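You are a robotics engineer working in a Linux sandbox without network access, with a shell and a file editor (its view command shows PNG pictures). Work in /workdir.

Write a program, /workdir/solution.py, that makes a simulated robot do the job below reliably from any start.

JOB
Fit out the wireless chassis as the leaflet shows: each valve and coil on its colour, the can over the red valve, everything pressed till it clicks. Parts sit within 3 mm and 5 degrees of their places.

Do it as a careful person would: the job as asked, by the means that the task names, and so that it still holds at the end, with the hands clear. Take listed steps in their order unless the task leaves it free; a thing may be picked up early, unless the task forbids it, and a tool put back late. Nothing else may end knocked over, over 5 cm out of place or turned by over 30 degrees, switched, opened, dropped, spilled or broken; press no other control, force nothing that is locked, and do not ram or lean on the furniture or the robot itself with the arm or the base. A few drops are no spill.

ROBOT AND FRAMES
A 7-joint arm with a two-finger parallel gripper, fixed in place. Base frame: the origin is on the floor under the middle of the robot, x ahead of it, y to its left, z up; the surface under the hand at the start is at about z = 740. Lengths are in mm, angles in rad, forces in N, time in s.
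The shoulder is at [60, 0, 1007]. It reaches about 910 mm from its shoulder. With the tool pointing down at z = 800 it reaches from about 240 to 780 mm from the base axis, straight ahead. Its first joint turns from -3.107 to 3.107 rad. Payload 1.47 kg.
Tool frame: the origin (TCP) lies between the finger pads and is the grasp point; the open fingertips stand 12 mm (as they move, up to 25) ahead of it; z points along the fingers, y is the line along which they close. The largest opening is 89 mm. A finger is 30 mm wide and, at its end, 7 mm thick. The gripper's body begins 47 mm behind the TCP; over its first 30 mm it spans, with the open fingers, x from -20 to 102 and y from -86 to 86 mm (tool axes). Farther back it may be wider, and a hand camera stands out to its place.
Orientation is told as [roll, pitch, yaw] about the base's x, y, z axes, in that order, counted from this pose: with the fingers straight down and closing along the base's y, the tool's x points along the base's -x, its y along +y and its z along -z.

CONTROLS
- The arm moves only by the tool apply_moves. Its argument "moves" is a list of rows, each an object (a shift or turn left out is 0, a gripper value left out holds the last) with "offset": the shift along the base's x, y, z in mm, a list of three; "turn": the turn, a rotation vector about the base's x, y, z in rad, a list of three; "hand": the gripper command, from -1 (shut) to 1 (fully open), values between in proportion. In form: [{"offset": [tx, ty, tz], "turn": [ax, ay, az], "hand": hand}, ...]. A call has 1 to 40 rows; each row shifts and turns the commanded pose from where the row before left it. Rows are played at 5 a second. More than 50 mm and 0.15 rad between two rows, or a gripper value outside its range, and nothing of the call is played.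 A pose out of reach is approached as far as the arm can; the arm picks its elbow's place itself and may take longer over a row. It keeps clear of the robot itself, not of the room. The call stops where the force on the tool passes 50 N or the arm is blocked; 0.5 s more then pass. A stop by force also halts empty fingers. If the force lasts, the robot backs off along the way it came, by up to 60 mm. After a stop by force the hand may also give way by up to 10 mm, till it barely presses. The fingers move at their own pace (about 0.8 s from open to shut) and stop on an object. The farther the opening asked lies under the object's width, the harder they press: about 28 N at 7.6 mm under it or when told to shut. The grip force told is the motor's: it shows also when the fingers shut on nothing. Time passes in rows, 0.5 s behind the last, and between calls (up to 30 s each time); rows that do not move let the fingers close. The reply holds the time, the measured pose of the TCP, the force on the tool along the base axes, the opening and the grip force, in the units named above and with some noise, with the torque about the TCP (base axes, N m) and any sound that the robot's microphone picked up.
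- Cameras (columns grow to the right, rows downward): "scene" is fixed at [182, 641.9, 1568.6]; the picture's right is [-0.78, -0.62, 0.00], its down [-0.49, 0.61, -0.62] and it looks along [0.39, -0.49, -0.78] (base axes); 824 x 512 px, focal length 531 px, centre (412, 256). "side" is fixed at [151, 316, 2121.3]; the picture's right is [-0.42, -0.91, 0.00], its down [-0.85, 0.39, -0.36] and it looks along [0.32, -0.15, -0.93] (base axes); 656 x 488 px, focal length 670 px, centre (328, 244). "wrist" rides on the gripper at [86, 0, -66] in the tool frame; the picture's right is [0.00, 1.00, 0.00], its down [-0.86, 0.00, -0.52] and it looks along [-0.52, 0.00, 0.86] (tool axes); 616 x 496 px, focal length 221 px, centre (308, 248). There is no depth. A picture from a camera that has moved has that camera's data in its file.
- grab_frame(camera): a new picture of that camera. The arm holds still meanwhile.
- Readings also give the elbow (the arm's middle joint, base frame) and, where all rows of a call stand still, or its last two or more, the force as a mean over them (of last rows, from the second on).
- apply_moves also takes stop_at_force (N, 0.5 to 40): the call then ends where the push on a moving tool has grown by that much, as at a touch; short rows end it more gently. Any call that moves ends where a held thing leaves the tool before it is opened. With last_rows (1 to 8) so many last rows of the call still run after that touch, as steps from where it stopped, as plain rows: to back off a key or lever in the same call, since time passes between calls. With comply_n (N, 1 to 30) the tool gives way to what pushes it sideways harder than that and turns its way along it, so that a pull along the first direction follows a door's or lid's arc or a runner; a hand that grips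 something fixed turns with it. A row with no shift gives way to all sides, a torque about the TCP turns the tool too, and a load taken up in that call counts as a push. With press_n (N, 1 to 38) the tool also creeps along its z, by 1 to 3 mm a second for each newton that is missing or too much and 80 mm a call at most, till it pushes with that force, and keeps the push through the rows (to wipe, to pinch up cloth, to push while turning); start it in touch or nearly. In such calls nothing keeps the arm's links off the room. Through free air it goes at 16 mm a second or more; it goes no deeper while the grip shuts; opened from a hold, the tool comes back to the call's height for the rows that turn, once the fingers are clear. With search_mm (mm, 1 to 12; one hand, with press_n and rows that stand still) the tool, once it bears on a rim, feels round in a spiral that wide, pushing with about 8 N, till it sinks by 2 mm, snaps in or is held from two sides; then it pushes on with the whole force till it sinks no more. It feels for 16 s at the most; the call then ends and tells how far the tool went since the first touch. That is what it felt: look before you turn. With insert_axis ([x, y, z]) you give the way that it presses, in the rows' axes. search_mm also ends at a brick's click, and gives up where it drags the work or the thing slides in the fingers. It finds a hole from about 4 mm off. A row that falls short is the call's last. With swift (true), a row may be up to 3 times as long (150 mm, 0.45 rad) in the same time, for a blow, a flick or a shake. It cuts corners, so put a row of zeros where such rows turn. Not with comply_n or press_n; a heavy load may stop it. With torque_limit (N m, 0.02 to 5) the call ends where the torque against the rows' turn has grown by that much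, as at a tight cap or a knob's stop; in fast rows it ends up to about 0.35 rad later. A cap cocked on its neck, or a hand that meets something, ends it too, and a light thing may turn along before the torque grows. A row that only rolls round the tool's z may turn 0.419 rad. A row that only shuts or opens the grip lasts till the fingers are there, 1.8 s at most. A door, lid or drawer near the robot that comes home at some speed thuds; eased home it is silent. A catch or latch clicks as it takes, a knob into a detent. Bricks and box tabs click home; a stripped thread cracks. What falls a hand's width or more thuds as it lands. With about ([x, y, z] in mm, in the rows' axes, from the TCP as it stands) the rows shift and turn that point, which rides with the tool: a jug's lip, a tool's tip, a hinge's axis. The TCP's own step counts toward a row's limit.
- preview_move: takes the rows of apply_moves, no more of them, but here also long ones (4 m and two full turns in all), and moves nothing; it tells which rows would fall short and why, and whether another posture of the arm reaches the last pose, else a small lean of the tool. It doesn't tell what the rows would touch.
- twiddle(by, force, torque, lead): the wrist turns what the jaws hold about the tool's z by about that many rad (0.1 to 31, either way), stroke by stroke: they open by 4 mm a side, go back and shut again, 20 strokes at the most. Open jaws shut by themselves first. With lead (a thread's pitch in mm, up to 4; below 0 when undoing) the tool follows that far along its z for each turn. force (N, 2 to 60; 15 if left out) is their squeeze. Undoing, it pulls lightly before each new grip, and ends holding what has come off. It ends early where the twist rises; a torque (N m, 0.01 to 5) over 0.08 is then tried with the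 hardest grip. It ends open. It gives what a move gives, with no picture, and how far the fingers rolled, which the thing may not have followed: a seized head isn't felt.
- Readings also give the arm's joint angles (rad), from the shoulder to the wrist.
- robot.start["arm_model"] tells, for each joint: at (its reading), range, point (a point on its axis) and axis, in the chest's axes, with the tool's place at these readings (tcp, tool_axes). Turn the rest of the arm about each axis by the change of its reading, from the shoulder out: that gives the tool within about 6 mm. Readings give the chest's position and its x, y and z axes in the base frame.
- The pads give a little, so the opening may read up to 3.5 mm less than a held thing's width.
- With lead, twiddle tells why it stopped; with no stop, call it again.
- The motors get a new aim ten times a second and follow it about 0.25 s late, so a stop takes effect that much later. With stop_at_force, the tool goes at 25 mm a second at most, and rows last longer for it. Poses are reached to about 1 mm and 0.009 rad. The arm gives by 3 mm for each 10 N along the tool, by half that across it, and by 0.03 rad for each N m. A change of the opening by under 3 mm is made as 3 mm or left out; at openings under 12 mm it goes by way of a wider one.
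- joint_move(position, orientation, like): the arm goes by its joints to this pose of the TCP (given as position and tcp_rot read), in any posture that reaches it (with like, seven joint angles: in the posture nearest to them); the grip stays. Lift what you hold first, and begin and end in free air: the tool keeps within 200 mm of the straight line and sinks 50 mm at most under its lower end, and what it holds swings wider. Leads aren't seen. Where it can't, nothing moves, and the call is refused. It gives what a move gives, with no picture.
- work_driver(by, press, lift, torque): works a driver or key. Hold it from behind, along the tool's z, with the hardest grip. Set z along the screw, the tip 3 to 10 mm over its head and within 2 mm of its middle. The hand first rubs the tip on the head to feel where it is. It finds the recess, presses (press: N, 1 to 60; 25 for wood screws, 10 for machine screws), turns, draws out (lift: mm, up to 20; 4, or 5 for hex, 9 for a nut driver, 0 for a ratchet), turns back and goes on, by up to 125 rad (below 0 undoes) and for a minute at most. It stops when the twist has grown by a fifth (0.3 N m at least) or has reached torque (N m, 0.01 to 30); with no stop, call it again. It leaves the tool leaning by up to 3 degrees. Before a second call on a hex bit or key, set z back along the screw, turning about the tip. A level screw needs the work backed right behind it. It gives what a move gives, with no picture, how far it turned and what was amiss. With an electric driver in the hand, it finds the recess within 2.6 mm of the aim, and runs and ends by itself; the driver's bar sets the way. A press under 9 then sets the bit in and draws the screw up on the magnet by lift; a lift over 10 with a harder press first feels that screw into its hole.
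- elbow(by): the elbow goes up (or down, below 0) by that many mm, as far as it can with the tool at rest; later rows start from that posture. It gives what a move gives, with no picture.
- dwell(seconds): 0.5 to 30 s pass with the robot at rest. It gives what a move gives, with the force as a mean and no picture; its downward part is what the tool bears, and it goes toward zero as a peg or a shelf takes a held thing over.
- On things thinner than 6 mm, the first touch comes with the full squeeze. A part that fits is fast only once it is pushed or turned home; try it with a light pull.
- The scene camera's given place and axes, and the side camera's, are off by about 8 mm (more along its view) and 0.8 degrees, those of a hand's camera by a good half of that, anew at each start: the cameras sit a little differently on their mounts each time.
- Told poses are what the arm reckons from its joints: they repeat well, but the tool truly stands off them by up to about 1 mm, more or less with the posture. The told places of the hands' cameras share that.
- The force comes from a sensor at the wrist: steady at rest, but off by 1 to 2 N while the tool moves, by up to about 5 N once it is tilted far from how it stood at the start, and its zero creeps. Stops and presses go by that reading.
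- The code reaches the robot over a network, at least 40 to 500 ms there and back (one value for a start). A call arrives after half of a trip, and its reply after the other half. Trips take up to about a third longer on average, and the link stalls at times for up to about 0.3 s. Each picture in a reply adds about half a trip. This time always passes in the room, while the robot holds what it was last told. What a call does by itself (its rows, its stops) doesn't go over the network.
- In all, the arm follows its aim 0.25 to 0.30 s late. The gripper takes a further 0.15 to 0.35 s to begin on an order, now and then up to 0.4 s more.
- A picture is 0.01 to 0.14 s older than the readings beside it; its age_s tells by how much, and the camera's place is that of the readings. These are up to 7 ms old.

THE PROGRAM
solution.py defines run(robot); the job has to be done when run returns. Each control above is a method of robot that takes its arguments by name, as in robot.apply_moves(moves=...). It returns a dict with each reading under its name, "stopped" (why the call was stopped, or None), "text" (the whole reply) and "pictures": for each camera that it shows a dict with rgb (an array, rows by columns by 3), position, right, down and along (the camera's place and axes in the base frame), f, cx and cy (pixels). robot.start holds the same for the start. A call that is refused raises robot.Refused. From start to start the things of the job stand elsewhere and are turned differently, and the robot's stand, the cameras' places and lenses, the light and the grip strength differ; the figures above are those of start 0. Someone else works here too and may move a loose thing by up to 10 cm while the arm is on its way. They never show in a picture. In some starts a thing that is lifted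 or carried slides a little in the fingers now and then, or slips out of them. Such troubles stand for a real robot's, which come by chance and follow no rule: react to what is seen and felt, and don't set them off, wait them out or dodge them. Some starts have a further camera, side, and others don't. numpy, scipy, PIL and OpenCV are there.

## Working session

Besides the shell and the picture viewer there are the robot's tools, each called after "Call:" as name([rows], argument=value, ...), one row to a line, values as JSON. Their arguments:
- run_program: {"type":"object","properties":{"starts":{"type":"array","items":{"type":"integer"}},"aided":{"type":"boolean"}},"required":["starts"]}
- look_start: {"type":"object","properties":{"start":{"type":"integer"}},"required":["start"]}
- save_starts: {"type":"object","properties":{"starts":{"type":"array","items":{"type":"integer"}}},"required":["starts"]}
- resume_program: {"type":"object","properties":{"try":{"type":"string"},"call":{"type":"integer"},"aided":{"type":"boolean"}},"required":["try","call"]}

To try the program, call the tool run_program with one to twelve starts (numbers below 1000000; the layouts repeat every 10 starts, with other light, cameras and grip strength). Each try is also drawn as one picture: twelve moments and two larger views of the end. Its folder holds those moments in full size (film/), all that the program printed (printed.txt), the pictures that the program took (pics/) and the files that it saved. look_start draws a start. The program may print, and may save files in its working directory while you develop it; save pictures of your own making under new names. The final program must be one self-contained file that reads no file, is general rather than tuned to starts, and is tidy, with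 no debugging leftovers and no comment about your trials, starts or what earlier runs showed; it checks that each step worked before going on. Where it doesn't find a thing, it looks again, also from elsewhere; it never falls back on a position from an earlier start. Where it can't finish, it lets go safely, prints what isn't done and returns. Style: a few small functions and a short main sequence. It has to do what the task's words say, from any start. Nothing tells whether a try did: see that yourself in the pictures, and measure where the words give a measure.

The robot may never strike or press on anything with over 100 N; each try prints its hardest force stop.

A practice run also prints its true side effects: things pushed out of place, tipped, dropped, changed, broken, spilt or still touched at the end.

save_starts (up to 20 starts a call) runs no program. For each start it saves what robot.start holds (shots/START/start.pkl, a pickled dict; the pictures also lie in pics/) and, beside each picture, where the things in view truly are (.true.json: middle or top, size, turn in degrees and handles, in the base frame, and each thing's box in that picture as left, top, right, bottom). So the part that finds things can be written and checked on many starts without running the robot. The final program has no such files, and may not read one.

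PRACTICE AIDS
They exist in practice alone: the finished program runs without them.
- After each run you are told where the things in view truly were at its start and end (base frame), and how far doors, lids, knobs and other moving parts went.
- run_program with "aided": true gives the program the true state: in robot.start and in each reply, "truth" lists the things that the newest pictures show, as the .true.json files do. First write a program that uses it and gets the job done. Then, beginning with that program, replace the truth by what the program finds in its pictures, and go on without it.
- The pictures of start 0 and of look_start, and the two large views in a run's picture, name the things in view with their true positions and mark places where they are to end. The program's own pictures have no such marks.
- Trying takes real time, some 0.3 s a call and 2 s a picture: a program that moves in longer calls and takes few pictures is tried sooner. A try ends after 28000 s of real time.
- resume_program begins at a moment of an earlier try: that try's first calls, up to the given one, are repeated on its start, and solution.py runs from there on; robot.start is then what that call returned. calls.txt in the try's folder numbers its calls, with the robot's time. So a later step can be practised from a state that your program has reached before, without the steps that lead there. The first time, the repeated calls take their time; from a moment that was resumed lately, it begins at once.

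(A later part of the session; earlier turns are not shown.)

```bash
cd /workdir && cat src/f_arm.py src/g_cell.py src/h_look.py
```

```text
# ---------------------------------------------------------------- arm

class Arm:
    """Kinematics for many postures at once."""

    def __init__(self, start):
        model, chest, origin = start["arm_model"], np.array(start["chest axes"]).T, start["chest position"]
        self.at = np.array(model["at"])
        self.low, self.high = np.array(model["range"]).T + [[0.15], [-0.15]]
        self.high[[3, 5]] = 2.85, 2.2
        self.points, self.axes = np.array(model["point"]) @ chest.T + origin, unit(np.array(model["axis"]) @ chest.T)
        self.p = chest @ model["tcp"] + origin
        self.R = Rotation.from_matrix(chest @ np.array(model["tool_axes"]).T).as_matrix()

    def forward(self, q):
        """Tool positions and axes, and the joints' points and axes."""
        R, shift, points, axes = np.eye(3)[None], np.zeros((len(q), 3)), [], []
        for point, axis, angle in zip(self.points, self.axes, (q - self.at).T):
            points.append(R @ point + shift)
            R = R @ about(axis, angle)
            axes.append(R @ axis)
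            shift = points[-1] - R @ point
        return R @ self.p + shift, R @ self.R, np.stack(points, 1), np.stack(axes, 1)

    def offset(self, p):
        return (p - self.points[0])[..., :2]

    def radius(self, p):
        return np.linalg.norm(self.offset(p), axis=-1)

    def bearing(self, p):
        return np.arctan2(*self.offset(p).T[::-1])

    def inverse(self, p, R, q=None):
        """Elbow-up postures for these poses, and whether they reach them."""
        if q is None:
            q = np.tile([0, 0.3, 0, 1.6, 0, 1.2, 0.0], (len(p), 1))
            q[:, 0] = self.bearing(p)
            rest = self.forward(q)[1].swapaxes(1, 2) @ R
            q[:, 6] = np.arctan2(rest[:, 1, 0] - rest[:, 0, 1], rest[:, 0, 0] + rest[:, 1, 1])
        for k in range(24):
            tcp, axes, points, hinges = self.forward(q)
            error = np.hstack([(p - tcp) / 300, Rotation.from_matrix(R @ axes.swapaxes(1, 2)).as_rotvec()])
            Jt = np.concatenate([np.cross(hinges, tcp[:, None] - points) / 300, hinges], 2)
            J, pull = Jt.swapaxes(1, 2), -0.5 * q * np.eye(7)[2] * (k < 18)
            step = pull + rotate(Jt @ np.linalg.inv(J @ Jt + 1e-3 * np.eye(6)), error - rotate(J, pull))
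            q = np.clip(q + step / (np.abs(step).max(1, keepdims=True) / 0.4).clip(1), self.low, self.high)
        return q, (np.linalg.norm(error, axis=1) < 0.003) & (q[:, 3] > 0.45)

    def balls(self, q):
        """Centres and radii of balls that cover the wrist, forearm and elbow."""
        points, axes = self.forward(q)[2:]
        forearm = points[:, 4, None] - axes[:, 4, None] * np.arange(0, 350, 68)[:, None]
        return np.concatenate([forearm, points[:, 3, None]], 1), np.array([58, 52, 50, 50, 55, 60, 70])


def finger_balls(opening):
    """Rows of (x, y, z, radius) in the tool frame that cover the fingers and their links."""
    tip, w = finger_tip(opening), opening / 2
    one = [(x, w + 3.5, tip - z, 4) for x in (-11.8, -4, 4, 11.8) for z in (3.2, 12, 22, 33)]
    one += [(0, w + y, tip - z, r) for y, z, r in ((7, 16, 8), (7, 28, 8), (8, 39, 11), (15, 49, 14), (28, 60, 13), (38, 72, 13))]
    return np.vstack([one, np.multiply(one, [1, -1, 1, 1])])


BODY_BALLS = np.array([(x, y, -54, 8) for x in (-14, 5, 23) for y in (-44, -22, 0, 22, 44)]
                      + [(4, y, -76, 29) for y in (-26, 0, 26)]
                      + [(0, y, z, r) for y in (-17, 17) for z, r in ((-105, 36), (-140, 39))]
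                      + [(0, 0, z, 46) for z in (-170, -215, -260)] + [(-42, 0, -99, 28), (58, 0, -104, 14)], float)


def part_balls(part):
    reach = max(part.length / 2 - part.radius, 0)
    centres = part.world(np.outer(np.linspace(-reach, reach, 5), Z))
    return np.column_stack([centres, np.full(5, part.radius * 1.25)])


def place_balls(balls, p, R):
    return p[:, None] + balls[:, :3] @ R.swapaxes(1, 2), balls[:, 3]


def gaps(centres, radii, things):
    """For each row of balls, the least gap to the things."""
    gap = np.full(len(centres), np.inf)
    for thing in things:
        size = max(np.linalg.norm(np.abs(s.middle) + s.half) for s in thing.solids)
        near = np.linalg.norm(centres - thing.p, axis=-1) - radii < size + 45
        apart = np.full(near.shape, np.inf)
        apart[near] = thing.distance(centres[near])
        gap = np.minimum(gap, (apart - radii).min(1))
    return gap


class Setback(Exception):
    """A step did not work out, and has to be begun again from a fresh look."""


class Cell:
    """The robot, and what is known of the things round it."""

    def __init__(self, robot):
        self.robot, self.arm, self.heard = robot, Arm(robot.start), ""
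        self.read(robot.start)
        self.camera = Camera(robot.start["pictures"]["wrist"], self.p, self.R)
        self.fixtures, self.parts, self.seated = {}, {}, set()
        self.held = None

    def read(self, reply):
        self.p, self.R = np.array(reply["position"], float), Rotation.from_euler("xyz", reply["tcp_rot"]).as_matrix() @ TOOL_DOWN
        self.q, self.opening = np.array(reply["joint angles"], float), reply["grip_width"]
        self.force, self.stopped = np.array(reply["wrist_force"], float), reply["stopped"]
        self.heard += str(reply.get("heard", ""))
        extra = {k: v for k, v in reply.items() if k not in KNOWN_KEYS and not k.startswith("stopped")}  #dbg
        if extra or self.stopped: note("   reply", (self.stopped or "").split(";")[0].replace("the force on the tool changed by as much as was asked", "touch"), extra or "")  #dbg
        self.truth = reply.get("truth")  #dbg
        self.reply = reply  #dbg

    def things(self, but=None):
        return [t for t in (*self.fixtures.values(), *self.parts.values()) if t.name != but]

    def loose(self):
        return [part for part in self.parts.values() if part.name not in self.seated]

    def lens(self):
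        """The hand camera's true place and axes in the tool frame."""
        camera = self.camera
        return camera.p + camera.R @ camera.error[:3], camera.R @ turn(camera.error[3:])

    def body_balls(self):
        eye, axes = self.lens()
        return np.vstack([BODY_BALLS, [*(eye - 13 * axes[:, 2]), 22]])

    def hand_balls(self, opening):
        return np.vstack([finger_balls(opening), self.body_balls()])

    def room(self, centres, radii, but=None):
        """For each row of balls, the gap to the things and the bench's sides, and that to its top."""
        gap = gaps(centres, radii, self.things(but))
        if self.camera.bench is not None:
            (_, right), (_, left) = self.camera.bench
            gap = np.minimum(gap, (np.minimum(centres[..., 1] - right, left - centres[..., 1]) + 40 - radii).min(1))
        return gap, (centres[..., 2] - radii).min(1) - TABLE_Z

    def photo(self):
        reply = self.robot.grab_frame(camera="wrist")
        self.truth = reply.get("truth")  #dbg
        view = View(reply["pictures"]["wrist"], self.camera, self.opening)
        self.shots = view.index = getattr(self, "shots", 0) + 1; view.opening = self.opening  #dbg
        return view

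    def play(self, rows, **options):
        try:
            self.read(self.robot.apply_moves(moves=rows, **options))
        except self.robot.Refused as refusal:
            raise Setback(f"a move was refused: {refusal}")
        self.check_hold()

    def check_hold(self):
        if self.held is not None and (self.opening < 0.5 * self.held.width or "left the tool" in str(self.stopped)):
            note("   slip at", self.p.round(), self.opening)  #dbg
            name, self.held = self.held.name, None
            self.parts.pop(name, None)
            raise Setback(f"the {name} slipped out of the fingers")

    def follow(self, places, axes, step, **options):
        """Moves the tool through these poses along straight lines, by at most a step in a row."""
        rows, p0, R0 = [], self.p, self.R
        for p, R in zip(places, axes):
            shift, spin = p - p0, Rotation.from_matrix(R @ R0.T).as_rotvec()
            n = int(np.ceil(max(np.linalg.norm(shift) / step, np.linalg.norm(spin) / 0.12, 1)))
            rows += [{"offset": (shift / n).tolist(), "turn": (spin / n).tolist()}] * n
            p0, R0 = p, R
        for k in range(0, len(rows), 40):
            self.play(rows[k:k + 40], **options)
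            if self.stopped:
                break

    def slide(self, p, R=None, step=20.0, **options):
        self.follow([p], [self.R if R is None else R], step, **options)

    def set_opening(self, opening):
        self.play([{"hand": float(np.clip(opening / 44.3 - 1, -1, 1))}, {}])

    def clearance(self, p, R):
        """The gap between the hand with its load and the things, and its height over the bench."""
        if self.held is None:
            return self.room(*place_balls(self.hand_balls(self.opening), p, R))
        balls = np.vstack([self.hand_balls(self.opening), part_balls(self.held)])
        return self.room(*place_balls(balls, p, R), self.held.name)

    def clear_way(self, start, end):
        """Whether a move by the joints stays near the straight line and clear of everything."""
        share = np.linspace(0, 1, 4 + int(np.abs(end - start).max() / 0.04))
        q = start + share[:, None] * (end - start)
        p, R = self.arm.forward(q)[:2]
        off_line = np.linalg.norm(p[:, None] - np.linspace(p[0], p[-1], 30), axis=-1).min(1)
        gap = np.min([*self.clearance(p, R), *self.room(*self.arm.balls(q))], 0)
        from_ends = np.minimum(share, 1 - share) * np.abs(end - start).max()
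        return ((gap > np.minimum(35, 2 + 100 * from_ends))[1:-1].all()
                and off_line.max() < 185 and p[:, 2].min() > min(p[0, 2], p[-1, 2]) - 45)

    def route(self, goal):
        """Postures that lead to the goal without touching anything, or None."""
        ends = np.array([self.q, goal])
        p, R = self.arm.forward(ends)[:2]
        ways = [[goal]]
        for rise in (70, 140, 240):
            inward = np.c_[unit(self.arm.offset(p)), [0, 0]] * (self.arm.radius(p)[:, None] > 600) * rise / 2
            (first, last), reached = self.arm.inverse(p + rise * Z - inward, R, ends)
            ways += [[first, goal]] * int(reached[0]) + [[last, goal]] * int(reached[1])
            ways += [[first, last, goal], [first, (first + last) / 2, last, goal]] * int(reached.all())
        first, last = (np.r_[q[0], -0.2, 0, 1.9, 0, 1.2, q[6]] for q in ends)
        ways += [[first, goal], [last, goal], [first, last, goal], [first, (first + last) / 2, last, goal]]
        return next((way for way in ways if all(map(self.clear_way, [self.q] + way, way))), None)

    def low_path(self, goal):
        """Tool poses that carry the held part straight to a posture, no higher than need be; or None."""
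        ends, axes = self.arm.forward(np.array([self.q, goal]))[:2]
        n = 3 + int(max(np.linalg.norm(ends[1] - ends[0]) / 15, np.abs(goal - self.q).max() / 0.09))
        q = np.linspace(self.q, goal, n)
        R = self.arm.forward(q)[1]
        p = np.linspace(*(ends + axes @ self.held.p), n) - R @ self.held.p
        p[:, 2] += 10 - self.clearance(p, R)[1]
        needed = p[:, 2].copy()
        for lift in range(0, 250, 8):
            needed = np.where(self.clearance(p + lift * Z, R)[0] < 14, p[:, 2] + lift + 8, needed)
        needed[[0, -1]] = np.maximum(needed[[0, -1]], ends[:, 2])
        apart = np.abs(np.subtract.outer(np.arange(n), np.arange(n)))
        p[:, 2] = (needed - 12 * (apart - 1).clip(0)).max(1)
        q, reached = self.arm.inverse(p, R, q)
        if reached.all() and np.abs(np.diff(q, axis=0)).max() < 0.5 and np.min(self.room(*self.arm.balls(q))) > 10:
            note("   low path", n, "top", (self.clearance(p, R)[1].max()).round())  #dbg
            return [*p, ends[1]], [*R, axes[1]]

    def travel(self, goal):
        """Goes to a posture, slowly and low if a part is held; False if there is no way there."""
        path = self.held and self.low_path(goal)
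        if path:
            self.follow(*path, step=20.0)
            if np.abs(self.q - goal).max() > 0.4: note("   posture differs", goal.round(2), self.q)  #dbg
            if not self.stopped and np.linalg.norm(self.p - path[0][-1]) < 5:
                return True
        way = self.route(goal)
        if way is None or self.held: note("   route", way and len(way))  #dbg
        for q in way or []:
            p, R = (a[0] for a in self.arm.forward(q[None])[:2])
            angles = Rotation.from_matrix(R @ TOOL_DOWN).as_euler("xyz")
            try:
                self.read(self.robot.joint_move(position=p.tolist(), orientation=angles.tolist(), like=q.tolist()))
            except self.robot.Refused as refusal:
                note("   refused", self.q, q.round(2), refusal)  #dbg
                return False
            self.check_hold()
            if np.abs(self.q - q).max() > 0.4: note("   posture differs", q.round(2), self.q)  #dbg
            if np.linalg.norm(self.p - p) > 8:
                raise Setback("the arm was stopped on its way")
        return way is not None

# ---------------------------------------------------------------- looking

def aimed(cell, target, distance, yaw, lean):
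    """Tool poses that have the target well in the hand camera's picture; yaw 0 puts the camera outward."""
    R = about(Z, cell.arm.bearing(target) + PI + yaw) @ about(Y, lean) @ TOOL_DOWN
    eye, axes = cell.lens()
    sight = R @ axes @ about(X, 0.3) @ Z
    return target - np.asarray(distance)[..., None] * sight - R @ eye, R, sight


def shoot(cell, target, distance, yaw, lean):
    """One picture from just this direction, as a list that is empty if the arm can't get there."""
    p, R, _ = aimed(cell, target, distance, yaw, lean)
    q, reached = cell.arm.inverse(p[None], R[None])
    return [cell.photo()] if reached[0] and cell.travel(q[0]) else []


def sweep(cell, height=400.0):
    """Pictures of the whole bench."""
    views = []
    stops = [(430, -0.75), (680, -0.5), (680, 0.05), (680, 0.6), (430, 0.8), (430, 0.0)]
    for radius, bearing in stops:
        target = cell.arm.points[0] * [1, 1, 0] + about(Z, bearing) @ X * radius + Z * TABLE_Z
        views += shoot(cell, target, height, 0.0, 0.3)
    for y in (440.0, -440.0):
        views += shoot(cell, np.array([880.0, y, TABLE_Z]), 470.0, 0.0, 0.95)
    return views


def close_views(cell, target, name, distance=195.0, count=2):
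    """Pictures of a place from well differing, unobstructed directions."""
    distances, yaws, leans = grid([distance, 1.3 * distance], np.radians(np.arange(-150, 151, 30)), np.arange(-0.5, 1.0, 0.2)).T
    p, R, sight = aimed(cell, target, distances, yaws, leans)
    q, usable = cell.arm.inverse(p, R)
    usable &= np.min([*cell.room(*place_balls(cell.hand_balls(cell.opening), p, R)), *cell.room(*cell.arm.balls(q))], 0) > 25
    line = target - sight[:, None] * np.arange(25, 160, 15)[:, None]
    cost = (distances - distance) / 25 + 3 * (gaps(line, 12.0, cell.things(name)) < 0) + 6 * (sight[:, 2] + 0.8).clip(0)
    views = []
    while len(views) < count and usable.any():
        k = np.where(usable, cost + 0.7 * np.abs(q - cell.q).max(1), np.inf).argmin()
        usable[k] = False
        if cell.travel(q[k]):
            views.append(cell.photo())
            cost += 40 * (sight @ sight[k] - 0.72).clip(0)
    return views


def calibrate(cell, views):
    """Finds the chassis, and with it where the hand camera truly sits."""
    for view in views:
        view.clear()
    chassis = find_fixture(views, CHASSIS, ((300, -400), (780, 400)), np.arange(36) * PI / 18)
    cell.fixtures["chassis"] = chassis
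    close = []
    for yaw, lean in ((0, 0.2), (1.5, -0.15), (1.5, 0.65), (2.7, 0.2), (-1.5, 0.65), (-1.5, -0.15)):
        close += shoot(cell, chassis.world(Z * DECK), 260.0, yaw, lean)
    views = views + [view.clear() for view in close]
    chassis = fit(views, chassis, (20, 20, 1, 0, 0, 0.1), (14, 10, 7, 5, 3, 2, 2), camera_spread=(10, 10, 10, 0.02, 0.02, 0.02))
    note("calibrated", cell.camera.error.round(3), chassis.p.round(1), chassis.agreed, len(views))  #dbg
    if len(close) < 4 or chassis.agreed < 250 * len(views):
        raise Setback("the chassis was not made out")
    cell.fixtures["chassis"] = chassis


def find_fixtures(cell, views):
    wanted = ((LEAFLET, ((780, -400), (1060, 400)), np.radians(np.arange(-130, -49, 10))),
              (SPEAKER, ((800, -750), (1060, 750)), np.radians(np.arange(-130, -49, 10))),
              (RACK, ((300, -600), (850, 600)), np.radians(np.arange(0, 180, 10))))
    for thing, area, yaws in wanted:
        for view in views:
            view.expect(cell.things(thing.name))
        found = find_fixture(views, thing, area, yaws)
        cell.fixtures[thing.name] = LEAFLET_ROOM.at(found.p, found.R) if thing is LEAFLET else found


def find_missing(cell, views):
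    """Searches the whole bench for the parts whose places aren't known."""
    for view in views:
        view.expect(cell.things())
    (x0, y0), (x1, y1) = cell.camera.bench
    places = grid(np.arange(x0 + 10, min(x1, 960), 8.0), np.arange(y0 + 10, y1 - 10, 8.0))
    found = find_all(views, [part for part in PARTS if part.name not in cell.parts], places, list(cell.fixtures.values()))
    cell.parts.update({name: part for name, part in found.items() if convincing(part)})
    for part in found.values(): report(cell, "survey", part); dump(cell, "survey", views, part)  #dbg


def convincing(part):
    return part.total > part.pixels > 150 and part.agreed > 0.4 * part.sought


def survey(cell):
    """Calibrates the camera and finds everything."""
    cell.set_opening(89)
    views = sweep(cell)
    cell.camera.likelihood = likelihoods(bench_colour(views[:6]))
    cell.colour = bench_colour(views[:6])  #dbg
    cell.camera.bench = bench_bounds(views)
    for view in views:
        view.clear()
    find_fixtures(cell, views)
    calibrate(cell, views)
    find_fixtures(cell, views)
    note("fixtures", cell.camera.bench.ravel(), [(t.name, *map(int, t.p[:2]), int(np.degrees(np.arctan2(t.R[1, 0], t.R[0, 0])))) for t in cell.fixtures.values()])  #dbg
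    find_missing(cell, views)


def moved_parts(cell, views):
    """The loose parts that should show in these pictures but don't."""
    loose = [part for part in cell.loose() if cell.held is None or part.name != cell.held.name]
    for view in views:
        view.expect([t for t in cell.things() if t.name in cell.fixtures or t.name in cell.seated])
        if cell.held is not None:
            view.draw(in_base(cell.held, cell.p, cell.R))
    near = [part for part in loose if min(np.linalg.norm(part.p - view.told[0]) for view in views) < 400]
    marks = {part.name: quality(views, part) for part in near}
    note("   near", {n: round(t / p, 1) for n, (t, p) in marks.items() if p > 300 and t < 2.5 * p})  #dbg
    return [name for name, (total, pixels) in marks.items() if pixels > 300 and total < 0.5 * pixels]


def refind(cell, views, name):
    """Finds a part near where it was, or else forgets where it is; returns how far it is from there."""
    last = cell.parts.pop(name)
    for view in views:
        view.expect(cell.things())
    for reach in (24, 130):
        part = find_part(views, last, around(last.p, reach), list(cell.fixtures.values()))
        report(cell, f"look{reach}", part); dump(cell, "look", views, part)  #dbg
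        if convincing(part):
            cell.parts[name] = part
            return np.linalg.norm(part.p - last.p)
    return np.inf


def locate(cell, name):
    """Takes a close look at a part and its neighbours, and searches the bench for any that are missing."""
    cell.set_opening(89)
    for attempt in range(4):
        shifts = [np.inf]
        if name in cell.parts:
            views = close_views(cell, cell.parts[name].p, name)
            shifts = [refind(cell, views, other) for other in moved_parts(cell, views) if other != name]
            shifts.append(refind(cell, views, name))
        if max(shifts) == np.inf:
            find_missing(cell, sweep(cell, 400.0 - 30 * attempt))
        if shifts[-1] < 30:
            return cell.parts[name]
    raise Setback(f"the {name} is not to be seen")
```

```bash
cd /workdir && cat src/i_plan.py src/j_act.py
```

```text
# ---------------------------------------------------------------- planning

BACK_OFF, HOVER = 65.0, 14.0
STAND_SLANTS = np.radians([-45, -40, -35, -30, -15, 0, 20, 35, 42, 50, 54, 58, 62, 66, 70])
LAY_SLANTS = np.radians(np.r_[-150:-20:10, 60:151:10])


def seat_pose(cell, name):
    """Where a part's middle is to end, and how far it goes over or into its fitting."""
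    part = next(part for part in PARTS if part.name == name)
    floor, depth = {"knob": (1.4, 9.5), "coil": (1.2, 16.8), "valve": (1.4, 8.2), "can": (0.8, 9.7)}[name.split()[-1]]
    where = SEATS["red valve" if name == "can" else name]
    return cell.fixtures["chassis"].world([*where, DECK + floor + part.length / 2]), depth


def hand_heights(cell, width, p, R):
    """The lowest z of the fingers, as they close on this width, and of the rest of the hand."""
    groups = np.vstack([finger_balls(width), finger_balls(min(width + 20, 89))]), cell.body_balls()
    return np.array([(place_balls(balls, p, R)[0][..., 2] - balls[:, 3]).min(1) for balls in groups])


def hand_room(cell, name, width, spare, p, R):
    """The hand's least gap to the other things, as it comes in open and closes."""
    opened = cell.hand_balls(min(width + spare, 89))
    balls = np.vstack([finger_balls(width)] + [opened - [0, 0, back, 0] for back in (0, 20, 42, BACK_OFF)])
    return cell.room(*place_balls(balls, p, R), name)[0]


def side_grips(cell, part, slants, standing):
    """Ways to hold a part by its sides: tool places and axes in the part's frame, and their merits.

    A slant of 0 holds it from its top; above 0 the part's top leans toward the camera.
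    With standing, the hand has to stay above the part's foot.
    """
    low, high, width = part.waist
    slant, station, bite = grid(slants, np.arange(low - 8, high + 13, 4.0), (-2, 0, 2, 4, 6, 8, 10, 13, 16)).T
    R = about(Y, slant) @ TOOL_DOWN
    p = (station - part.length / 2)[:, None] * Z - R[:, :, 2] * (finger_tip(width) - bite)[:, None]
    axis = np.outer(np.linspace(low, high, 41) - part.length / 2, Z)
    local = (axis - p[:, None]) @ R
    inside = np.minimum(15 - np.abs(local[..., 0]), 18 - np.abs(local[..., 2] - finger_tip(width) + 18))
    contact = (inside > 1).mean(1) * (high - low)
    off_middle = np.abs((inside > 1) @ axis[:, 2]) / (inside > 1).sum(1).clip(1)
    palm = part.at(np.zeros(3), np.eye(3)).distance(place_balls(BODY_BALLS, p, R)[0]) - BODY_BALLS[:, 3]
    keep = (contact >= 11) & (palm.min(1) > 8) & (inside.max(1) > 5)
    merit = contact.clip(0, 24) / 8 + inside.max(1).clip(0, 11) / 3 - off_middle / 20
    if standing:
        fingers, body = hand_heights(cell, width, p, R) + part.length / 2
        keep &= (fingers > 3) & (body > 8)
        merit += body.clip(None, 20) / 10
    return p[keep], R[keep], merit[keep]


def side_grasps(cell, part, slants, standing):
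    """The same in the base frame, from all round a standing part or from above a lying one."""
    p, R, merit = side_grips(cell, part, slants, standing)
    rolls = np.arange(24) * PI / 12
    if abs(part.R[2, 2]) < 0.7:
        rolls = np.arctan2(*part.R[2, 1::-1]) + grid((0, PI), (-0.35, -0.18, 0, 0.18, 0.35)).sum(1)
    g, k = grid(np.arange(len(p)), np.arange(len(rolls))).T
    rolls = about(Z, rolls)[k]
    return part.world(rotate(rolls, p[g])), part.R @ rolls @ R[g], merit[g], part.waist[2]


def end_grasps(part):
    """Grasps that close on the two ends of a part."""
    side, roll, bite = grid((-PI / 2, PI / 2), np.arange(36) * PI / 18, (2, 5, 8, 11)).T
    R = part.R @ about(Z, roll) @ about(X, side)
    return part.p - R[:, :, 2] * (finger_tip(part.length) - bite)[:, None], R, bite / 3, part.length


def reachable(cell, p, R):
    """Postures a little before these poses, and whether the arm can go in and up again from there."""
    q, fine = cell.arm.inverse(p, R)
    lifted = cell.arm.inverse(p + 50 * Z, R, q)[1]
    before, backed = cell.arm.inverse(p - BACK_OFF * R[:, :, 2], R, q)
    return before, fine & lifted & backed & (np.min(cell.room(*cell.arm.balls(q)), 0) > 15)


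def pick_options(cell, part, grasps):
    """Those of the grasps that are feasible, best first."""
    p, R, merit, width = grasps
    fingers, body = hand_heights(cell, width, p, R) - TABLE_Z
    merit = merit + fingers.clip(None, 4) / 2 + body.clip(None, 20) / 10 - 4 * np.abs(R[:, 2, 1])
    alike = {}
    for i in np.argsort(-merit):
        if R[i, 2, 2] < -0.3 and fingers[i] > 1.5 and body[i] > 8:
            alike.setdefault(tuple(R[i].round(2).flat), []).append(i)
    alike = list(alike.values())
    if not alike:
        return []
    in_reach = cell.arm.inverse(*(a[[group[0] for group in alike]] for a in (p, R)))[1]
    keep = np.array([i for group, fine in zip(alike, in_reach) if fine for i in group[:3] + group[3::5]], int)
    options = []
    for spare, penalty in ((18, 0.0), (9, 1.0)) if len(keep) else ():
        gap = hand_room(cell, part.name, width, spare, p[keep], R[keep])
        score = merit[keep] + gap.clip(None, 10) / 4 - penalty
        best = [i for i in np.argsort(-score) if gap[i] > 1][:300]
        if best:
            q, fine = reachable(cell, p[keep[best]], R[keep[best]])
            options += [dict(p=p[keep[i]], R=R[keep[i]], q=posture, width=width, spare=spare, score=score[i])
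                        for i, posture, good in zip(best, q, fine) if good]
    return sorted(options, key=lambda option: -option["score"])


def in_tool(part, p, R, width):
    """The part as it would be held: its pose in the tool frame, and the width between the pads."""
    held = part.at(R.T @ (part.p - p), R.T @ part.R)
    held.width = width
    return held


def in_base(held, p, R):
    return held.at(p + R @ held.p, R @ held.R)


def carrying(held, middles, yaws, upright=True):
    """Tool poses that have a held part standing, or lying under the hand, at these places."""
    axis, back = held.R[:, 2], -Z - 0.01 * X
    side = unit(np.cross(axis, back))
    R = about(Z, yaws) @ about(Y, 0.0 if upright else -PI / 2) @ np.array([np.cross(side, axis), side, axis])
    return middles - R @ held.p, R


def drop_options(cell, held, upright, near, q, slack=0.0):
    """Feasible poses to set a held part down on a clear spot, standing or lying, best first."""
    (x0, y0), (x1, y1) = cell.camera.bench
    spots = grid(np.arange(x0 + 90, 760, 30.0), np.arange(y0 + 110, y1 - 110, 30.0), [TABLE_Z + 10])
    spots = spots[(cell.arm.radius(spots) > 340) & (cell.arm.radius(spots) < 640)]
    free = np.min([thing.distance(spots) for thing in cell.things(held.name)], 0) - held.length / 2 * (not upright)
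    merit = free.clip(None, 110) / 25 - np.linalg.norm(spots - near, axis=1) / 120 - np.abs(cell.arm.radius(spots) - 500) / 150
    spots[:, 2] = TABLE_Z + (held.length / 2 if upright else held.radius)
    spot, yaw = grid(np.argsort(-np.where(free > 45, merit, -np.inf))[:60], np.arange(12)).T
    p, R = carrying(held, spots[spot], yaw * PI / 6, upright)
    gap = hand_room(cell, held.name, held.width, 30, p, R)
    fingers, body = hand_heights(cell, held.width, p, R) - TABLE_Z
    score = merit[spot] + gap.clip(None, 40) / 15
    if not upright:
        score -= 1.5 * ((R @ held.R[:, 2])[:, :2] * unit(cell.arm.offset(p))).sum(1).clip(-0.5)
    keep = np.nonzero((gap > 14) & (fingers > 2 - slack) & (body > 7 - slack) & (free[spot] > 45))[0]
    keep = keep[np.argsort(-score[keep])][:250]
    if not len(keep):
        return []
    fine = reachable(cell, p[keep], R[keep])[1]
    above, reached = cell.arm.inverse(p[keep] + 18 * Z, R[keep])
    score = score[keep] - 0.4 * np.abs(above - q).max(1) - 0.5 * np.abs(above[:, 4])
    return [dict(p=p[keep[i]], R=R[keep[i]], q=above[i]) for i in np.argsort(-score) if fine[i] and reached[i]]


def seat_options(cell, held, q):
    """Feasible poses that have a held part on its seat, best first."""
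    middle, depth = seat_pose(cell, held.name)
    p, R = carrying(held, middle, np.arange(36) * PI / 18)
    gap = hand_room(cell, held.name, held.width, 10, p, R)
    above, reached = cell.arm.inverse(p + (depth + HOVER + (70 if held.name == "can" else 0)) * Z, R)
    score = gap.clip(None, 12) / 3 - 0.3 * np.abs(above - q).max(1) - 2 * (np.abs(above[:, 6]) - 2.3).clip(0)
    fine = reached & reachable(cell, p, R)[1] & (gap > 1)
    return [dict(p=p[i], R=R[i], q=above[i], gap=gap[i]) for i in np.argsort(-score) if fine[i]]


def plan(cell, part, goals=("seat", "stand", "lay")):
    """Grasps for the next step with a part, and which of the goals they serve; none if it is boxed in."""
    upright = part.R[2, 2] > 0.9
    ways = [("seat", lambda: side_grasps(cell, part, [0.0], True))] * int(upright)
    ways += [("stand", lambda: side_grasps(cell, part, STAND_SLANTS, True)),
             ("lay", lambda: side_grasps(cell, part, LAY_SLANTS, False))]
    ways += [("lay", lambda: end_grasps(part))] * int(part.length < 76)
    for goal, grasps in ways:
        options, verdicts = [], {}
        for option in pick_options(cell, part, grasps()) if goal in goals else ():
            held = in_tool(part, option["p"], option["R"], option["width"])
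            key = tuple(np.r_[held.p, held.R[:, 2]].round(1))
            if key not in verdicts and len(verdicts) < 10:
                verdicts[key] = bool(seat_options(cell, held, option["q"]) if goal == "seat" else
                                     drop_options(cell, held, goal == "stand", part.p, option["q"]))
            if verdicts.get(key):
                options.append(option)
            if len(options) == 4:
                break
        if options:
            return options, goal
    return [], None


# ---------------------------------------------------------------- handling

def first_reached(cell, options):
    for option in options[:8]:
        if cell.travel(option["q"]):
            return option
    raise Setback("the arm found no way there")


def check_surroundings(cell, view):
    """Makes sure that the loose parts in this picture are still where they were."""
    for name in moved_parts(cell, [view]):
        if refind(cell, [view], name) > 10:
            raise Setback(f"the {name} has moved")


def centred(held):
    """A held part as the flat pads align it."""
    axis = held.R[:, 2]
    aligned = Y * np.sign(axis[1]) if abs(axis[1]) > 0.7 else unit(axis * [1, 0, 1])
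    return held.at(held.p * [1, 0, 1], turn(np.cross(axis, aligned)) @ held.R)


def seen_in_hand(cell, view, part):
    """The part, fitted to the picture by the moves that the pads allow it."""
    return rated([view], fit([view], part, (3, 0.7, 3, 0.002, 0.04, 0.002), (10, 6, 3, 2), cell.R))


def take_hold(cell, part, width):
    """Notes where the part sits in the shut fingers, and by how much a single picture misjudges that."""
    view = cell.photo().expect(cell.things(part.name))
    cell.held = centred(in_tool(part, cell.p, cell.R, width))
    part = in_base(cell.held, cell.p, cell.R)
    report(cell, "  held", part); dump(cell, "held", [view], part)  #dbg
    cell.misjudged = (seen_in_hand(cell, view, part).p - part.p) @ cell.R
    note("     misjudged", cell.misjudged.round(1))  #dbg


def measure_held(cell):
    """Looks whether the part has slid in the fingers; returns the picture."""
    view = cell.photo().expect(cell.things(cell.held.name))
    part = seen_in_hand(cell, view, in_base(cell.held, cell.p + cell.R @ cell.misjudged, cell.R))
    before = cell.held  #dbg
    if convincing(part):
        cell.held = in_tool(part, cell.p + cell.R @ cell.misjudged, cell.R, cell.held.width)
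    report(cell, "in hand", part.at(part.p - cell.R @ cell.misjudged, part.R)); dump(cell, "hand", [view], part)  #dbg
    note("     slid", (cell.held.p - before.p).round(1), np.degrees(np.cross(before.R[:, 2], cell.held.R[:, 2])[1]).round(1), cell.opening)  #dbg
    return view


def pick_up(cell, part, options):
    """Takes a part by the first of these grasps that the arm gets to, and lifts it."""
    cell.set_opening(options[0]["width"] + options[0]["spare"])
    grasp = first_reached(cell, [option for option in options if option["spare"] == options[0]["spare"]])
    p, R, width = grasp["p"], grasp["R"], grasp["width"]
    view = cell.photo()
    check_surroundings(cell, view)
    seen = settle([view.expect(cell.things(part.name))], part)
    report(cell, "before grasp", seen)  #dbg
    if not convincing(seen) or np.linalg.norm(seen.p - part.p) > 7:
        raise Setback(f"the {part.name} has moved")
    cell.slide(p - 10 * R[:, 2], R, step=4.0, stop_at_force=5)
    if not cell.stopped:
        cell.slide(p, R, step=1.5, stop_at_force=5)
    note("   at grasp", (R.T @ (cell.p - p)).round(1), cell.force, "slant %.0f" % np.degrees(np.arctan2(*(in_tool(part, p, R, 0).R[[0, 2], 2] * [1, -1]))), "spare", grasp["spare"])  #dbg
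    if np.linalg.norm(cell.p - p) > 4:
        cell.slide(p - BACK_OFF * R[:, 2], R)
        raise Setback(f"the fingers met something on their way to the {part.name}")
    cell.set_opening(0)
    note("   closed", cell.opening, cell.force, cell.reply["finger_force"])  #dbg
    if abs(cell.opening - width + 1) > 4:
        let_go(cell, width + grasp["spare"])
        raise Setback(f"the fingers did not close on the {part.name} as they should")
    take_hold(cell, part, width)
    cell.slide(cell.p + 15 * Z, step=5.0)


def let_go(cell, opening):
    cell.held = None
    cell.set_opening(opening)
    cell.slide(cell.p - BACK_OFF * cell.R[:, 2], step=10.0)


def same_heading(cell, R, middle, upright=True):
    """The tool pose near the axes R that has the held part at this place."""
    p, axes = carrying(cell.held, middle, np.arange(360) * PI / 180, upright)
    k = np.einsum("ijk,jk->i", axes, R).argmax()
    return p[k], axes[k]


def lower(cell, p, R, margin):
    """Goes down to a touch that is expected within a margin of this pose."""
    cell.slide(p + margin * Z, R, step=5.0, stop_at_force=5)
    if not cell.stopped:
        cell.slide(p - margin * Z, R, step=1.0, stop_at_force=3)
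    note("   touched", (cell.p - p).round(1), cell.force)  #dbg
    return cell.p[2] - p[2]


def put_down(cell, upright):
    """Sets the held part on a clear spot of the bench, standing or lying."""
    spot = first_reached(cell, drop_options(cell, cell.held, upright, cell.p * [1, 1, 0] + TABLE_Z * Z, cell.q, 5))
    middle = in_base(cell.held, spot["p"], spot["R"]).p
    check_surroundings(cell, measure_held(cell))
    lower(cell, *same_heading(cell, spot["R"], middle, upright), 10)
    cell.parts[cell.held.name] = in_base(cell.held, cell.p, cell.R)
    let_go(cell, cell.held.width + 30)


def sight_chassis(cell, view):
    """Corrects the chassis by a picture that also shows the held part, so that their errors cancel."""
    view.expect([t for t in cell.things(cell.held.name) if t.name != "chassis"] + [in_base(cell.held, cell.p, cell.R)])
    chassis = fit([view], cell.fixtures["chassis"], (3, 3, 0, 0, 0, 0.01), (6, 3, 2))
    note("   chassis", (chassis.p - cell.fixtures["chassis"].p).round(1), chassis.agreed)  #dbg
    cell.fixtures["chassis"] = chassis


def ease_off(cell):
    """Gives way to a sideways load, so that nothing springs when the fingers open."""
    for _ in range(3):
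        if np.linalg.norm(cell.force[:2]) > 3:
            cell.play([{"offset": (0.17 * cell.force * [1, 1, 0]).tolist()}, {}])
            note("   eased", cell.force)  #dbg


def insert(cell):
    """Works the held part onto its fitting and lets go of it there."""
    name, width = cell.held.name, cell.held.width
    option = first_reached(cell, seat_options(cell, cell.held, cell.q))
    hover = cell.p
    for _ in range(4):
        sight_chassis(cell, measure_held(cell))
        middle, depth = seat_pose(cell, name)
        p, R = same_heading(cell, option["R"], middle)
        cell.slide([*p[:2], cell.p[2]], R)
        cell.heard = ""
        on_rim = lower(cell, p + depth / 2 * Z, R, depth / 2 + 6) > depth / 2 - 3
        cell.play([{}] * 6, press_n=22, **({"search_mm": 5} if on_rim else {}))
        note("   pressed", (cell.p - p).round(1), cell.force, cell.reply.get("mean force"), "gap", option["gap"].round(), "rim" * int(on_rim))  #dbg
        ease_off(cell)
        measure_held(cell)
        off = in_base(cell.held, cell.p, cell.R).p - middle
        note("   off", off.round(1), cell.heard)  #dbg
        if "snap" in cell.heard or (off[2] < max(depth / 2, 4.8) and np.linalg.norm(off[:2]) < 5):
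            cell.parts[name] = cell.held.at(middle, np.eye(3))
            spares = [spare for spare in (30, 24, 17) if hand_room(cell, name, width, spare, p[None], R[None])[0] > 2]
            return let_go(cell, width + max(spares, default=10))
        cell.slide([*cell.p[:2], hover[2]], step=10.0)
    raise Setback(f"the {name} does not go onto its fitting")


def press_home(cell, part):
    """Presses on top of a part with the fingertips, harder and harder, till it clicks."""
    opening = 28 if part.name == "can" else 0
    R = about(Z, np.arctan2(-cell.R[0, 1], cell.R[1, 1])) @ TOOL_DOWN
    p = part.p + (part.length / 2 + finger_tip(opening)) * Z
    cell.slide(p + 25 * Z, R)
    cell.set_opening(opening)
    height = lower(cell, p + 2 * Z, R, 9)
    if abs(height) < 5:
        for force in (24, 38):
            if "snap" not in cell.heard:
                cell.play([{}] * 5, press_n=force)
                note("   top", force, (cell.p - p).round(1), cell.force, cell.reply.get("mean force"), cell.heard)  #dbg
        if "snap" not in cell.heard:
            cell.slide(cell.p - 5 * Z, step=0.4, stop_at_force=9)
            note("   top hard", (cell.p - p).round(1), cell.force, cell.heard)  #dbg
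    cell.slide(p + 50 * Z, step=10.0)
    if "snap" not in cell.heard:
        raise Setback(f"the {part.name} did not click")


def advance(cell, name):
    """Takes a part one step nearer to its seat."""
    part = locate(cell, name)
    options, goal = plan(cell, part)
    note(name, goal)  #dbg
    others = [other for other in cell.loose() if other.name != name and np.linalg.norm(other.p - part.p) < 130]
    if others and not options:
        part = locate(cell, min(others, key=lambda other: np.linalg.norm(other.p - part.p)).name)
        options, goal = plan(cell, part, ("stand", "lay"))
        note("  first", part.name, goal)  #dbg
    if not options:
        raise Setback(f"there is no way to take hold of the {name}")
    pick_up(cell, part, options)
    if goal != "seat":
        return put_down(cell, goal == "stand")
    insert(cell)
    if "snap" not in cell.heard:
        press_home(cell, cell.parts[name])
    note("  SEATED", name, cell.heard)  #dbg
    cell.seated.add(name)
    seen = settle([cell.photo().expect(cell.things(name))], cell.parts[name])  #dbg
    report(cell, "after", seen)  #dbg
    report(cell, "model", cell.parts[name])  #dbg


def free_hand(cell):
    """Gets rid of a held part after a setback, by setting it down."""
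    for upright in (True, False, False):
        if cell.held is not None:
            try:
                put_down(cell, upright)
            except Setback as setback:
                note("SETBACK", setback)  #dbg
                print(setback)


def run(robot):
    cell = Cell(robot)
    survey(cell)
    for part in PARTS:
        for _ in range(8):
            if part.name not in cell.seated:
                try:
                    advance(cell, part.name)
                except Setback as setback:
                    note("SETBACK", setback)  #dbg
                    print(setback)
                    free_hand(cell)
                    if cell.held is not None:
                        return
    cell.slide(cell.p + 100 * Z)
    note("END", [part.name for part in PARTS if part.name not in cell.seated])  #dbg
    print("not done:", [part.name for part in PARTS if part.name not in cell.seated])
```

```bash
cd /workdir && python3 dev/lg.py 010
```

```text
== 010_start0
 235 posture differs [-0.1 0.1 -0. 2.32 -0. 0.72 -1.5 ] [ 0.358 0.12 -0.461 2.313 0.082 0.723 -1.559]
 236 slid [-2.7 0.9 1.5] 0.0 26.4
 289 route 3
 292 refused [ 0.775 0.648 0.058 1.391 -0.665 0.86 -1.815] [ 0.53 0.19 0. 2.56 -0.71 -0.68 0.3 ] it found no way there; nothing moved
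 299 posture differs [ 0.57 0.71 0.12 2.42 -0.35 -0.96 -0.08] [ 0.045 0.866 0.719 2.447 -0.103 -0.88 -0.634]
 668 SETBACK there is no way to take hold of the slim valve
 723 posture differs [-0.73 1.05 -0. 1.17 -0.69 1.87 2.55] [-0.482 1.077 -0.403 1.211 -0.419 1.749 2.409]
 753 posture differs [-0.11 0.23 -0. 2.09 -0. 0.82 2.16] [-0.517 0.255 0.426 2.086 -0.147 0.833 2.267]
 802 posture differs [-0.62 0.79 0. 1.51 0.96 1.18 -2.21] [-1.031 0.878 0.574 1.546 0.534 0.974 -2.005]
 910 posture differs [0.54 0.88 0. 1.24 0.3 1.56 0.46] [ 0.168 0.965 0.602 1.255 -0.12 1.531 0.709]
 964 END []
== 010_start2
 127 SETBACK the fingers did not close on the large knob as they should
 139 SETBACK the can has moved
 372 route 3
 374 refused [0.805 0.105 0.054 2.384 1.19 0.424 1.36 ] [ 0.81 0.28 0. 2.74 -0.26 -0.83 0.04] it found no way there; nothing moved
 374 route 2
 375 refused [0.805 0.105 0.054 2.384 1.19 0.424 1.36 ] [ 0.99 0.29 0. 2.72 -0.06 -0.82 0.01] it found no way there; nothing moved
 384 posture differs [ 0.89 0.6 0.02 2.58 -0.13 -0.99 -0.02] [ 1.634 0.831 -0.808 2.539 -0.38 -1.11 0.635]
 556 route 4
 592 posture differs [ 0.26 0.04 -0. 2.34 -0.01 0.76 -2.17] [-0.25 0.047 0.513 2.339 -0.038 0.759 -2.154]
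 670 posture differs [ 0.41 0.09 -0. 2.28 0. 0.78 -1.69] [-0.044 0.103 0.457 2.272 -0.065 0.78 -1.637]
 713 posture differs [-0.27 0.77 0.04 2.42 -0.22 -1.18 -0.04] [ 0.4 0.951 -0.679 2.382 -0.244 -1.293 0.55 ]
 787 posture differs [-0.79 0.44 -0. 2. -0.17 0.84 2.47] [-0.394 0.475 -0.424 1.997 0.082 0.838 2.288]
 810 route 4
 851 posture differs [ 0.2 0.5 -0. 1.69 -0. 0.95 1.59] [-0.222 0.555 0.508 1.682 -0.314 0.988 1.792]
 921 SETBACK the large valve has moved
1069 END ['large valve']
== 010_start3
 132 slip at [670. 75. 829.] 0.0
 132 SETBACK the large knob slipped out of the fingers
 206 posture differs [ 0.52 1.01 0. 1.2 0.46 1.85 -2.71] [ 0.267 1.059 0.417 1.211 0.183 1.784 -2.531]
 244 SETBACK there is no way to take hold of the large knob
 300 slid [-2.6 0.5 1.6] -0.2 26.8
 387 route 4
 394 slid [-2.5 0.1 2.7] -0.2 30.1
 570 route 3
 572 refused [-0.815 0.269 0.024 2.187 -0.855 0.239 -2.014] [-1.01 0.32 -0. 2.7 0.04 -0.9 -0.01] it found no way there; nothing moved
 582 posture differs [-1.12 0.61 0. 2.66 -0.06 -1.14 -0.01] [-1.686 0.726 0.606 2.656 0.082 -1.143 -0.443]
 612 posture differs [-0.06 0.22 -0. 2.11 -0. 0.82 -2.15] [-0.478 0.232 0.436 2.112 -0.138 0.819 -2.049]
 770 posture differs [-0.94 0.69 -0.02 2.34 0.1 -0.9 -0. ] [-1.314 0.745 0.419 2.325 0.229 -0.937 -0.36 ]
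 911 posture differs [0.26 0.2 0. 2.13 0. 0.81 2.17] [-0.246 0.229 0.52 2.129 -0.148 0.819 2.288]
 912 slid [-0.5 0.9 3.9] 1.0 28.1
 960 posture differs [-1.01 0.69 -0. 2.6 0.03 -1.31 0.01] [-0.494 0.785 -0.546 2.601 -0.028 -1.297 0.412]
 960 slid [-3.5 0. 2.6] 4.7 40.3
 979 SETBACK the large valve has moved
1037 posture differs [ 0.1 0.17 -0. 2.14 -0. 0.83 2.19] [-0.429 0.206 0.545 2.136 -0.148 0.834 2.302]
1170 slid [-0.1 -0.5 -1.7] -4.5 43.2
1193 slid [ 2.3 0.1 -2.6] -5.1 43.2
1198 END ['large knob']
== 010_start6
 217 posture differs [-0.08 -0.21 -0. 2.67 0. 0.68 -2.18] [ 0.386 -0.236 -0.483 2.669 -0.171 0.689 -2.046]
 272 SETBACK the fingers did not close on the other small knob as they should
 449 slip at [430. 254. 796.] 0.0
 449 SETBACK the green coil slipped out of the fingers
 596 first gold valve stand
 610 route 3
 613 refused [-0.635 0.435 -0.052 1.894 0.583 0.571 1.944] [-0.65 0.47 -0.01 2.6 0.41 -1.08 -0.03] it found no way there; nothing moved
 619 posture differs [-1.29 0.81 0.33 2.37 -0.42 -1.05 -0.24] [-0.569 0.853 -0.452 2.302 -0.471 -1.253 0.342]
 645 route 2
 646 refused [-0.442 1.089 0.002 0.949 -0.572 1.138 -1.005] [-0.8 -0.22 0.02 2.65 0.59 -0.42 -0.42] it found no way there; nothing moved
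 646 route 3
 685 posture differs [ 0.12 -0.13 0. 2.53 -0.01 0.74 -0.93] [-0.375 -0.147 0.492 2.532 0.096 0.74 -1.005]
 727 posture differs [ 0.29 -0.16 -0. 2.57 0. 0.74 -1.63] [-0.241 -0.183 0.536 2.559 0.131 0.747 -1.726]
 770 route 4
 813 posture differs [ 0.09 -0.39 -0. 2.77 0. 0.76 -1.13] [-0.33 -0.426 0.447 2.761 0.26 0.785 -1.325]
 978 SETBACK the large valve has moved
1067 posture differs [ 1.01 0.97 -0. 1.12 -0.35 1.66 2.66] [ 1.271 1.03 -0.461 1.127 -0.016 1.618 2.47 ]
1103 posture differs [ 1. 0.73 -0. 1.51 -0.32 1.45 -0.44] [ 1.309 0.768 -0.41 1.513 -0.07 1.408 -0.613]
1138 slid [ 0.3 -0.1 -1.6] -4.1 43.2
1185 slid [-3.4 0.2 1.7] 1.9 42.8
1197 can T7.3 P[3.3 0.6 3.8]r off5.3 T1.8 P[2.2 0.8 5.1] e e e off3. top 24!
1199 END ['large valve']
== 010_start7
 255 SETBACK the can has moved
 393 posture differs [ 0.81 0.94 -0. 1.38 -0.97 1.39 2.34] [ 1.204 1.019 -0.581 1.433 -0.524 1.152 2.147]
 496 SETBACK the can has moved
 496 SETBACK the arm found no way there
 750 route 3
 752 refused [-0.979 0.084 -0.002 2.409 -0.813 0.351 -1.827] [-1.12 0.37 0. 2.75 -0.07 -1.05 0. ] it found no way there; nothing moved
 762 posture differs [-1.01 0.68 -0. 2.6 0.03 -1.22 0.01] [-1.756 0.922 0.782 2.585 0.15 -1.267 -0.648]
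 771 route None
== 010_start9
 256 posture differs [-0.2 0.06 0. 2.38 -0. 0.71 -0.9 ] [ 0.386 0.07 -0.585 2.375 0.056 0.707 -0.935]
 321 posture differs [ 1.12 0.66 -0. 2.64 0.06 -1.17 0.01] [ 1.878 0.904 -0.805 2.634 -0.127 -1.187 0.689]
 357 posture differs [ 0.12 0.17 0. 2.2 -0. 0.77 -1.1 ] [ 0.538 0.187 -0.424 2.204 0.11 0.768 -1.183]
 414 posture differs [ 0.19 0.84 0. 1.54 0.96 1.38 -2.42] [-0.255 0.937 0.599 1.593 0.534 1.136 -2.206]
 508 posture differs [-0.85 0.75 -0.01 2.6 0.18 -1.35 0.05] [ 0.03 1.107 -0.897 2.625 0.07 -1.262 0.899]
 547 posture differs [ 0.18 -0.12 0. 2.52 -0.01 0.74 -2.26] [-0.309 -0.129 0.499 2.517 0.086 0.735 -2.316]
 619 posture differs [-0.95 0.42 -0. 2.02 -0.19 0.82 2.33] [-0.248 0.553 -0.75 2.018 0.307 0.829 1.979]
 642 route 3
 644 refused [-1.054 0.038 -0.093 2.187 0.543 0.817 1.641] [-1.01 0.15 -0. 2.76 0.04 -0.92 -0.01] it found no way there; nothing moved
 682 posture differs [ 0.26 0.06 -0. 2.31 -0. 0.77 -0.96] [-0.384 0.072 0.651 2.318 -0.056 0.768 -0.913]
 714 SETBACK the fingers did not close on the red valve as they should
 745 posture differs [-0.92 0.57 -0. 1.76 -0.31 1.04 2.42] [-0.44 0.653 -0.559 1.77 0.058 1.009 2.171]
 776 posture differs [-1.01 0.68 -0. 2.6 0.03 -1.22 0.01] [-0.136 1.059 -0.944 2.583 -0.154 -1.262 0.869]
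 814 posture differs [ 0.37 -0.19 0. 2.6 -0. 0.73 -1.9 ] [-0.281 -0.236 0.654 2.59 0.206 0.75 -2.065]
 872 posture differs [ 0.59 0.84 -0. 1.61 -1.29 1.35 2.43] [ 1.147 1.004 -0.742 1.663 -0.764 0.963 2.227]
 967 SETBACK the large valve has moved
1221 can T5. P[-1. -3.2 2.3]r off1.9 T3.2 P[ 0.6 -3.7 1.8]r off2.2 top 24!
1223 END ['large valve']
```

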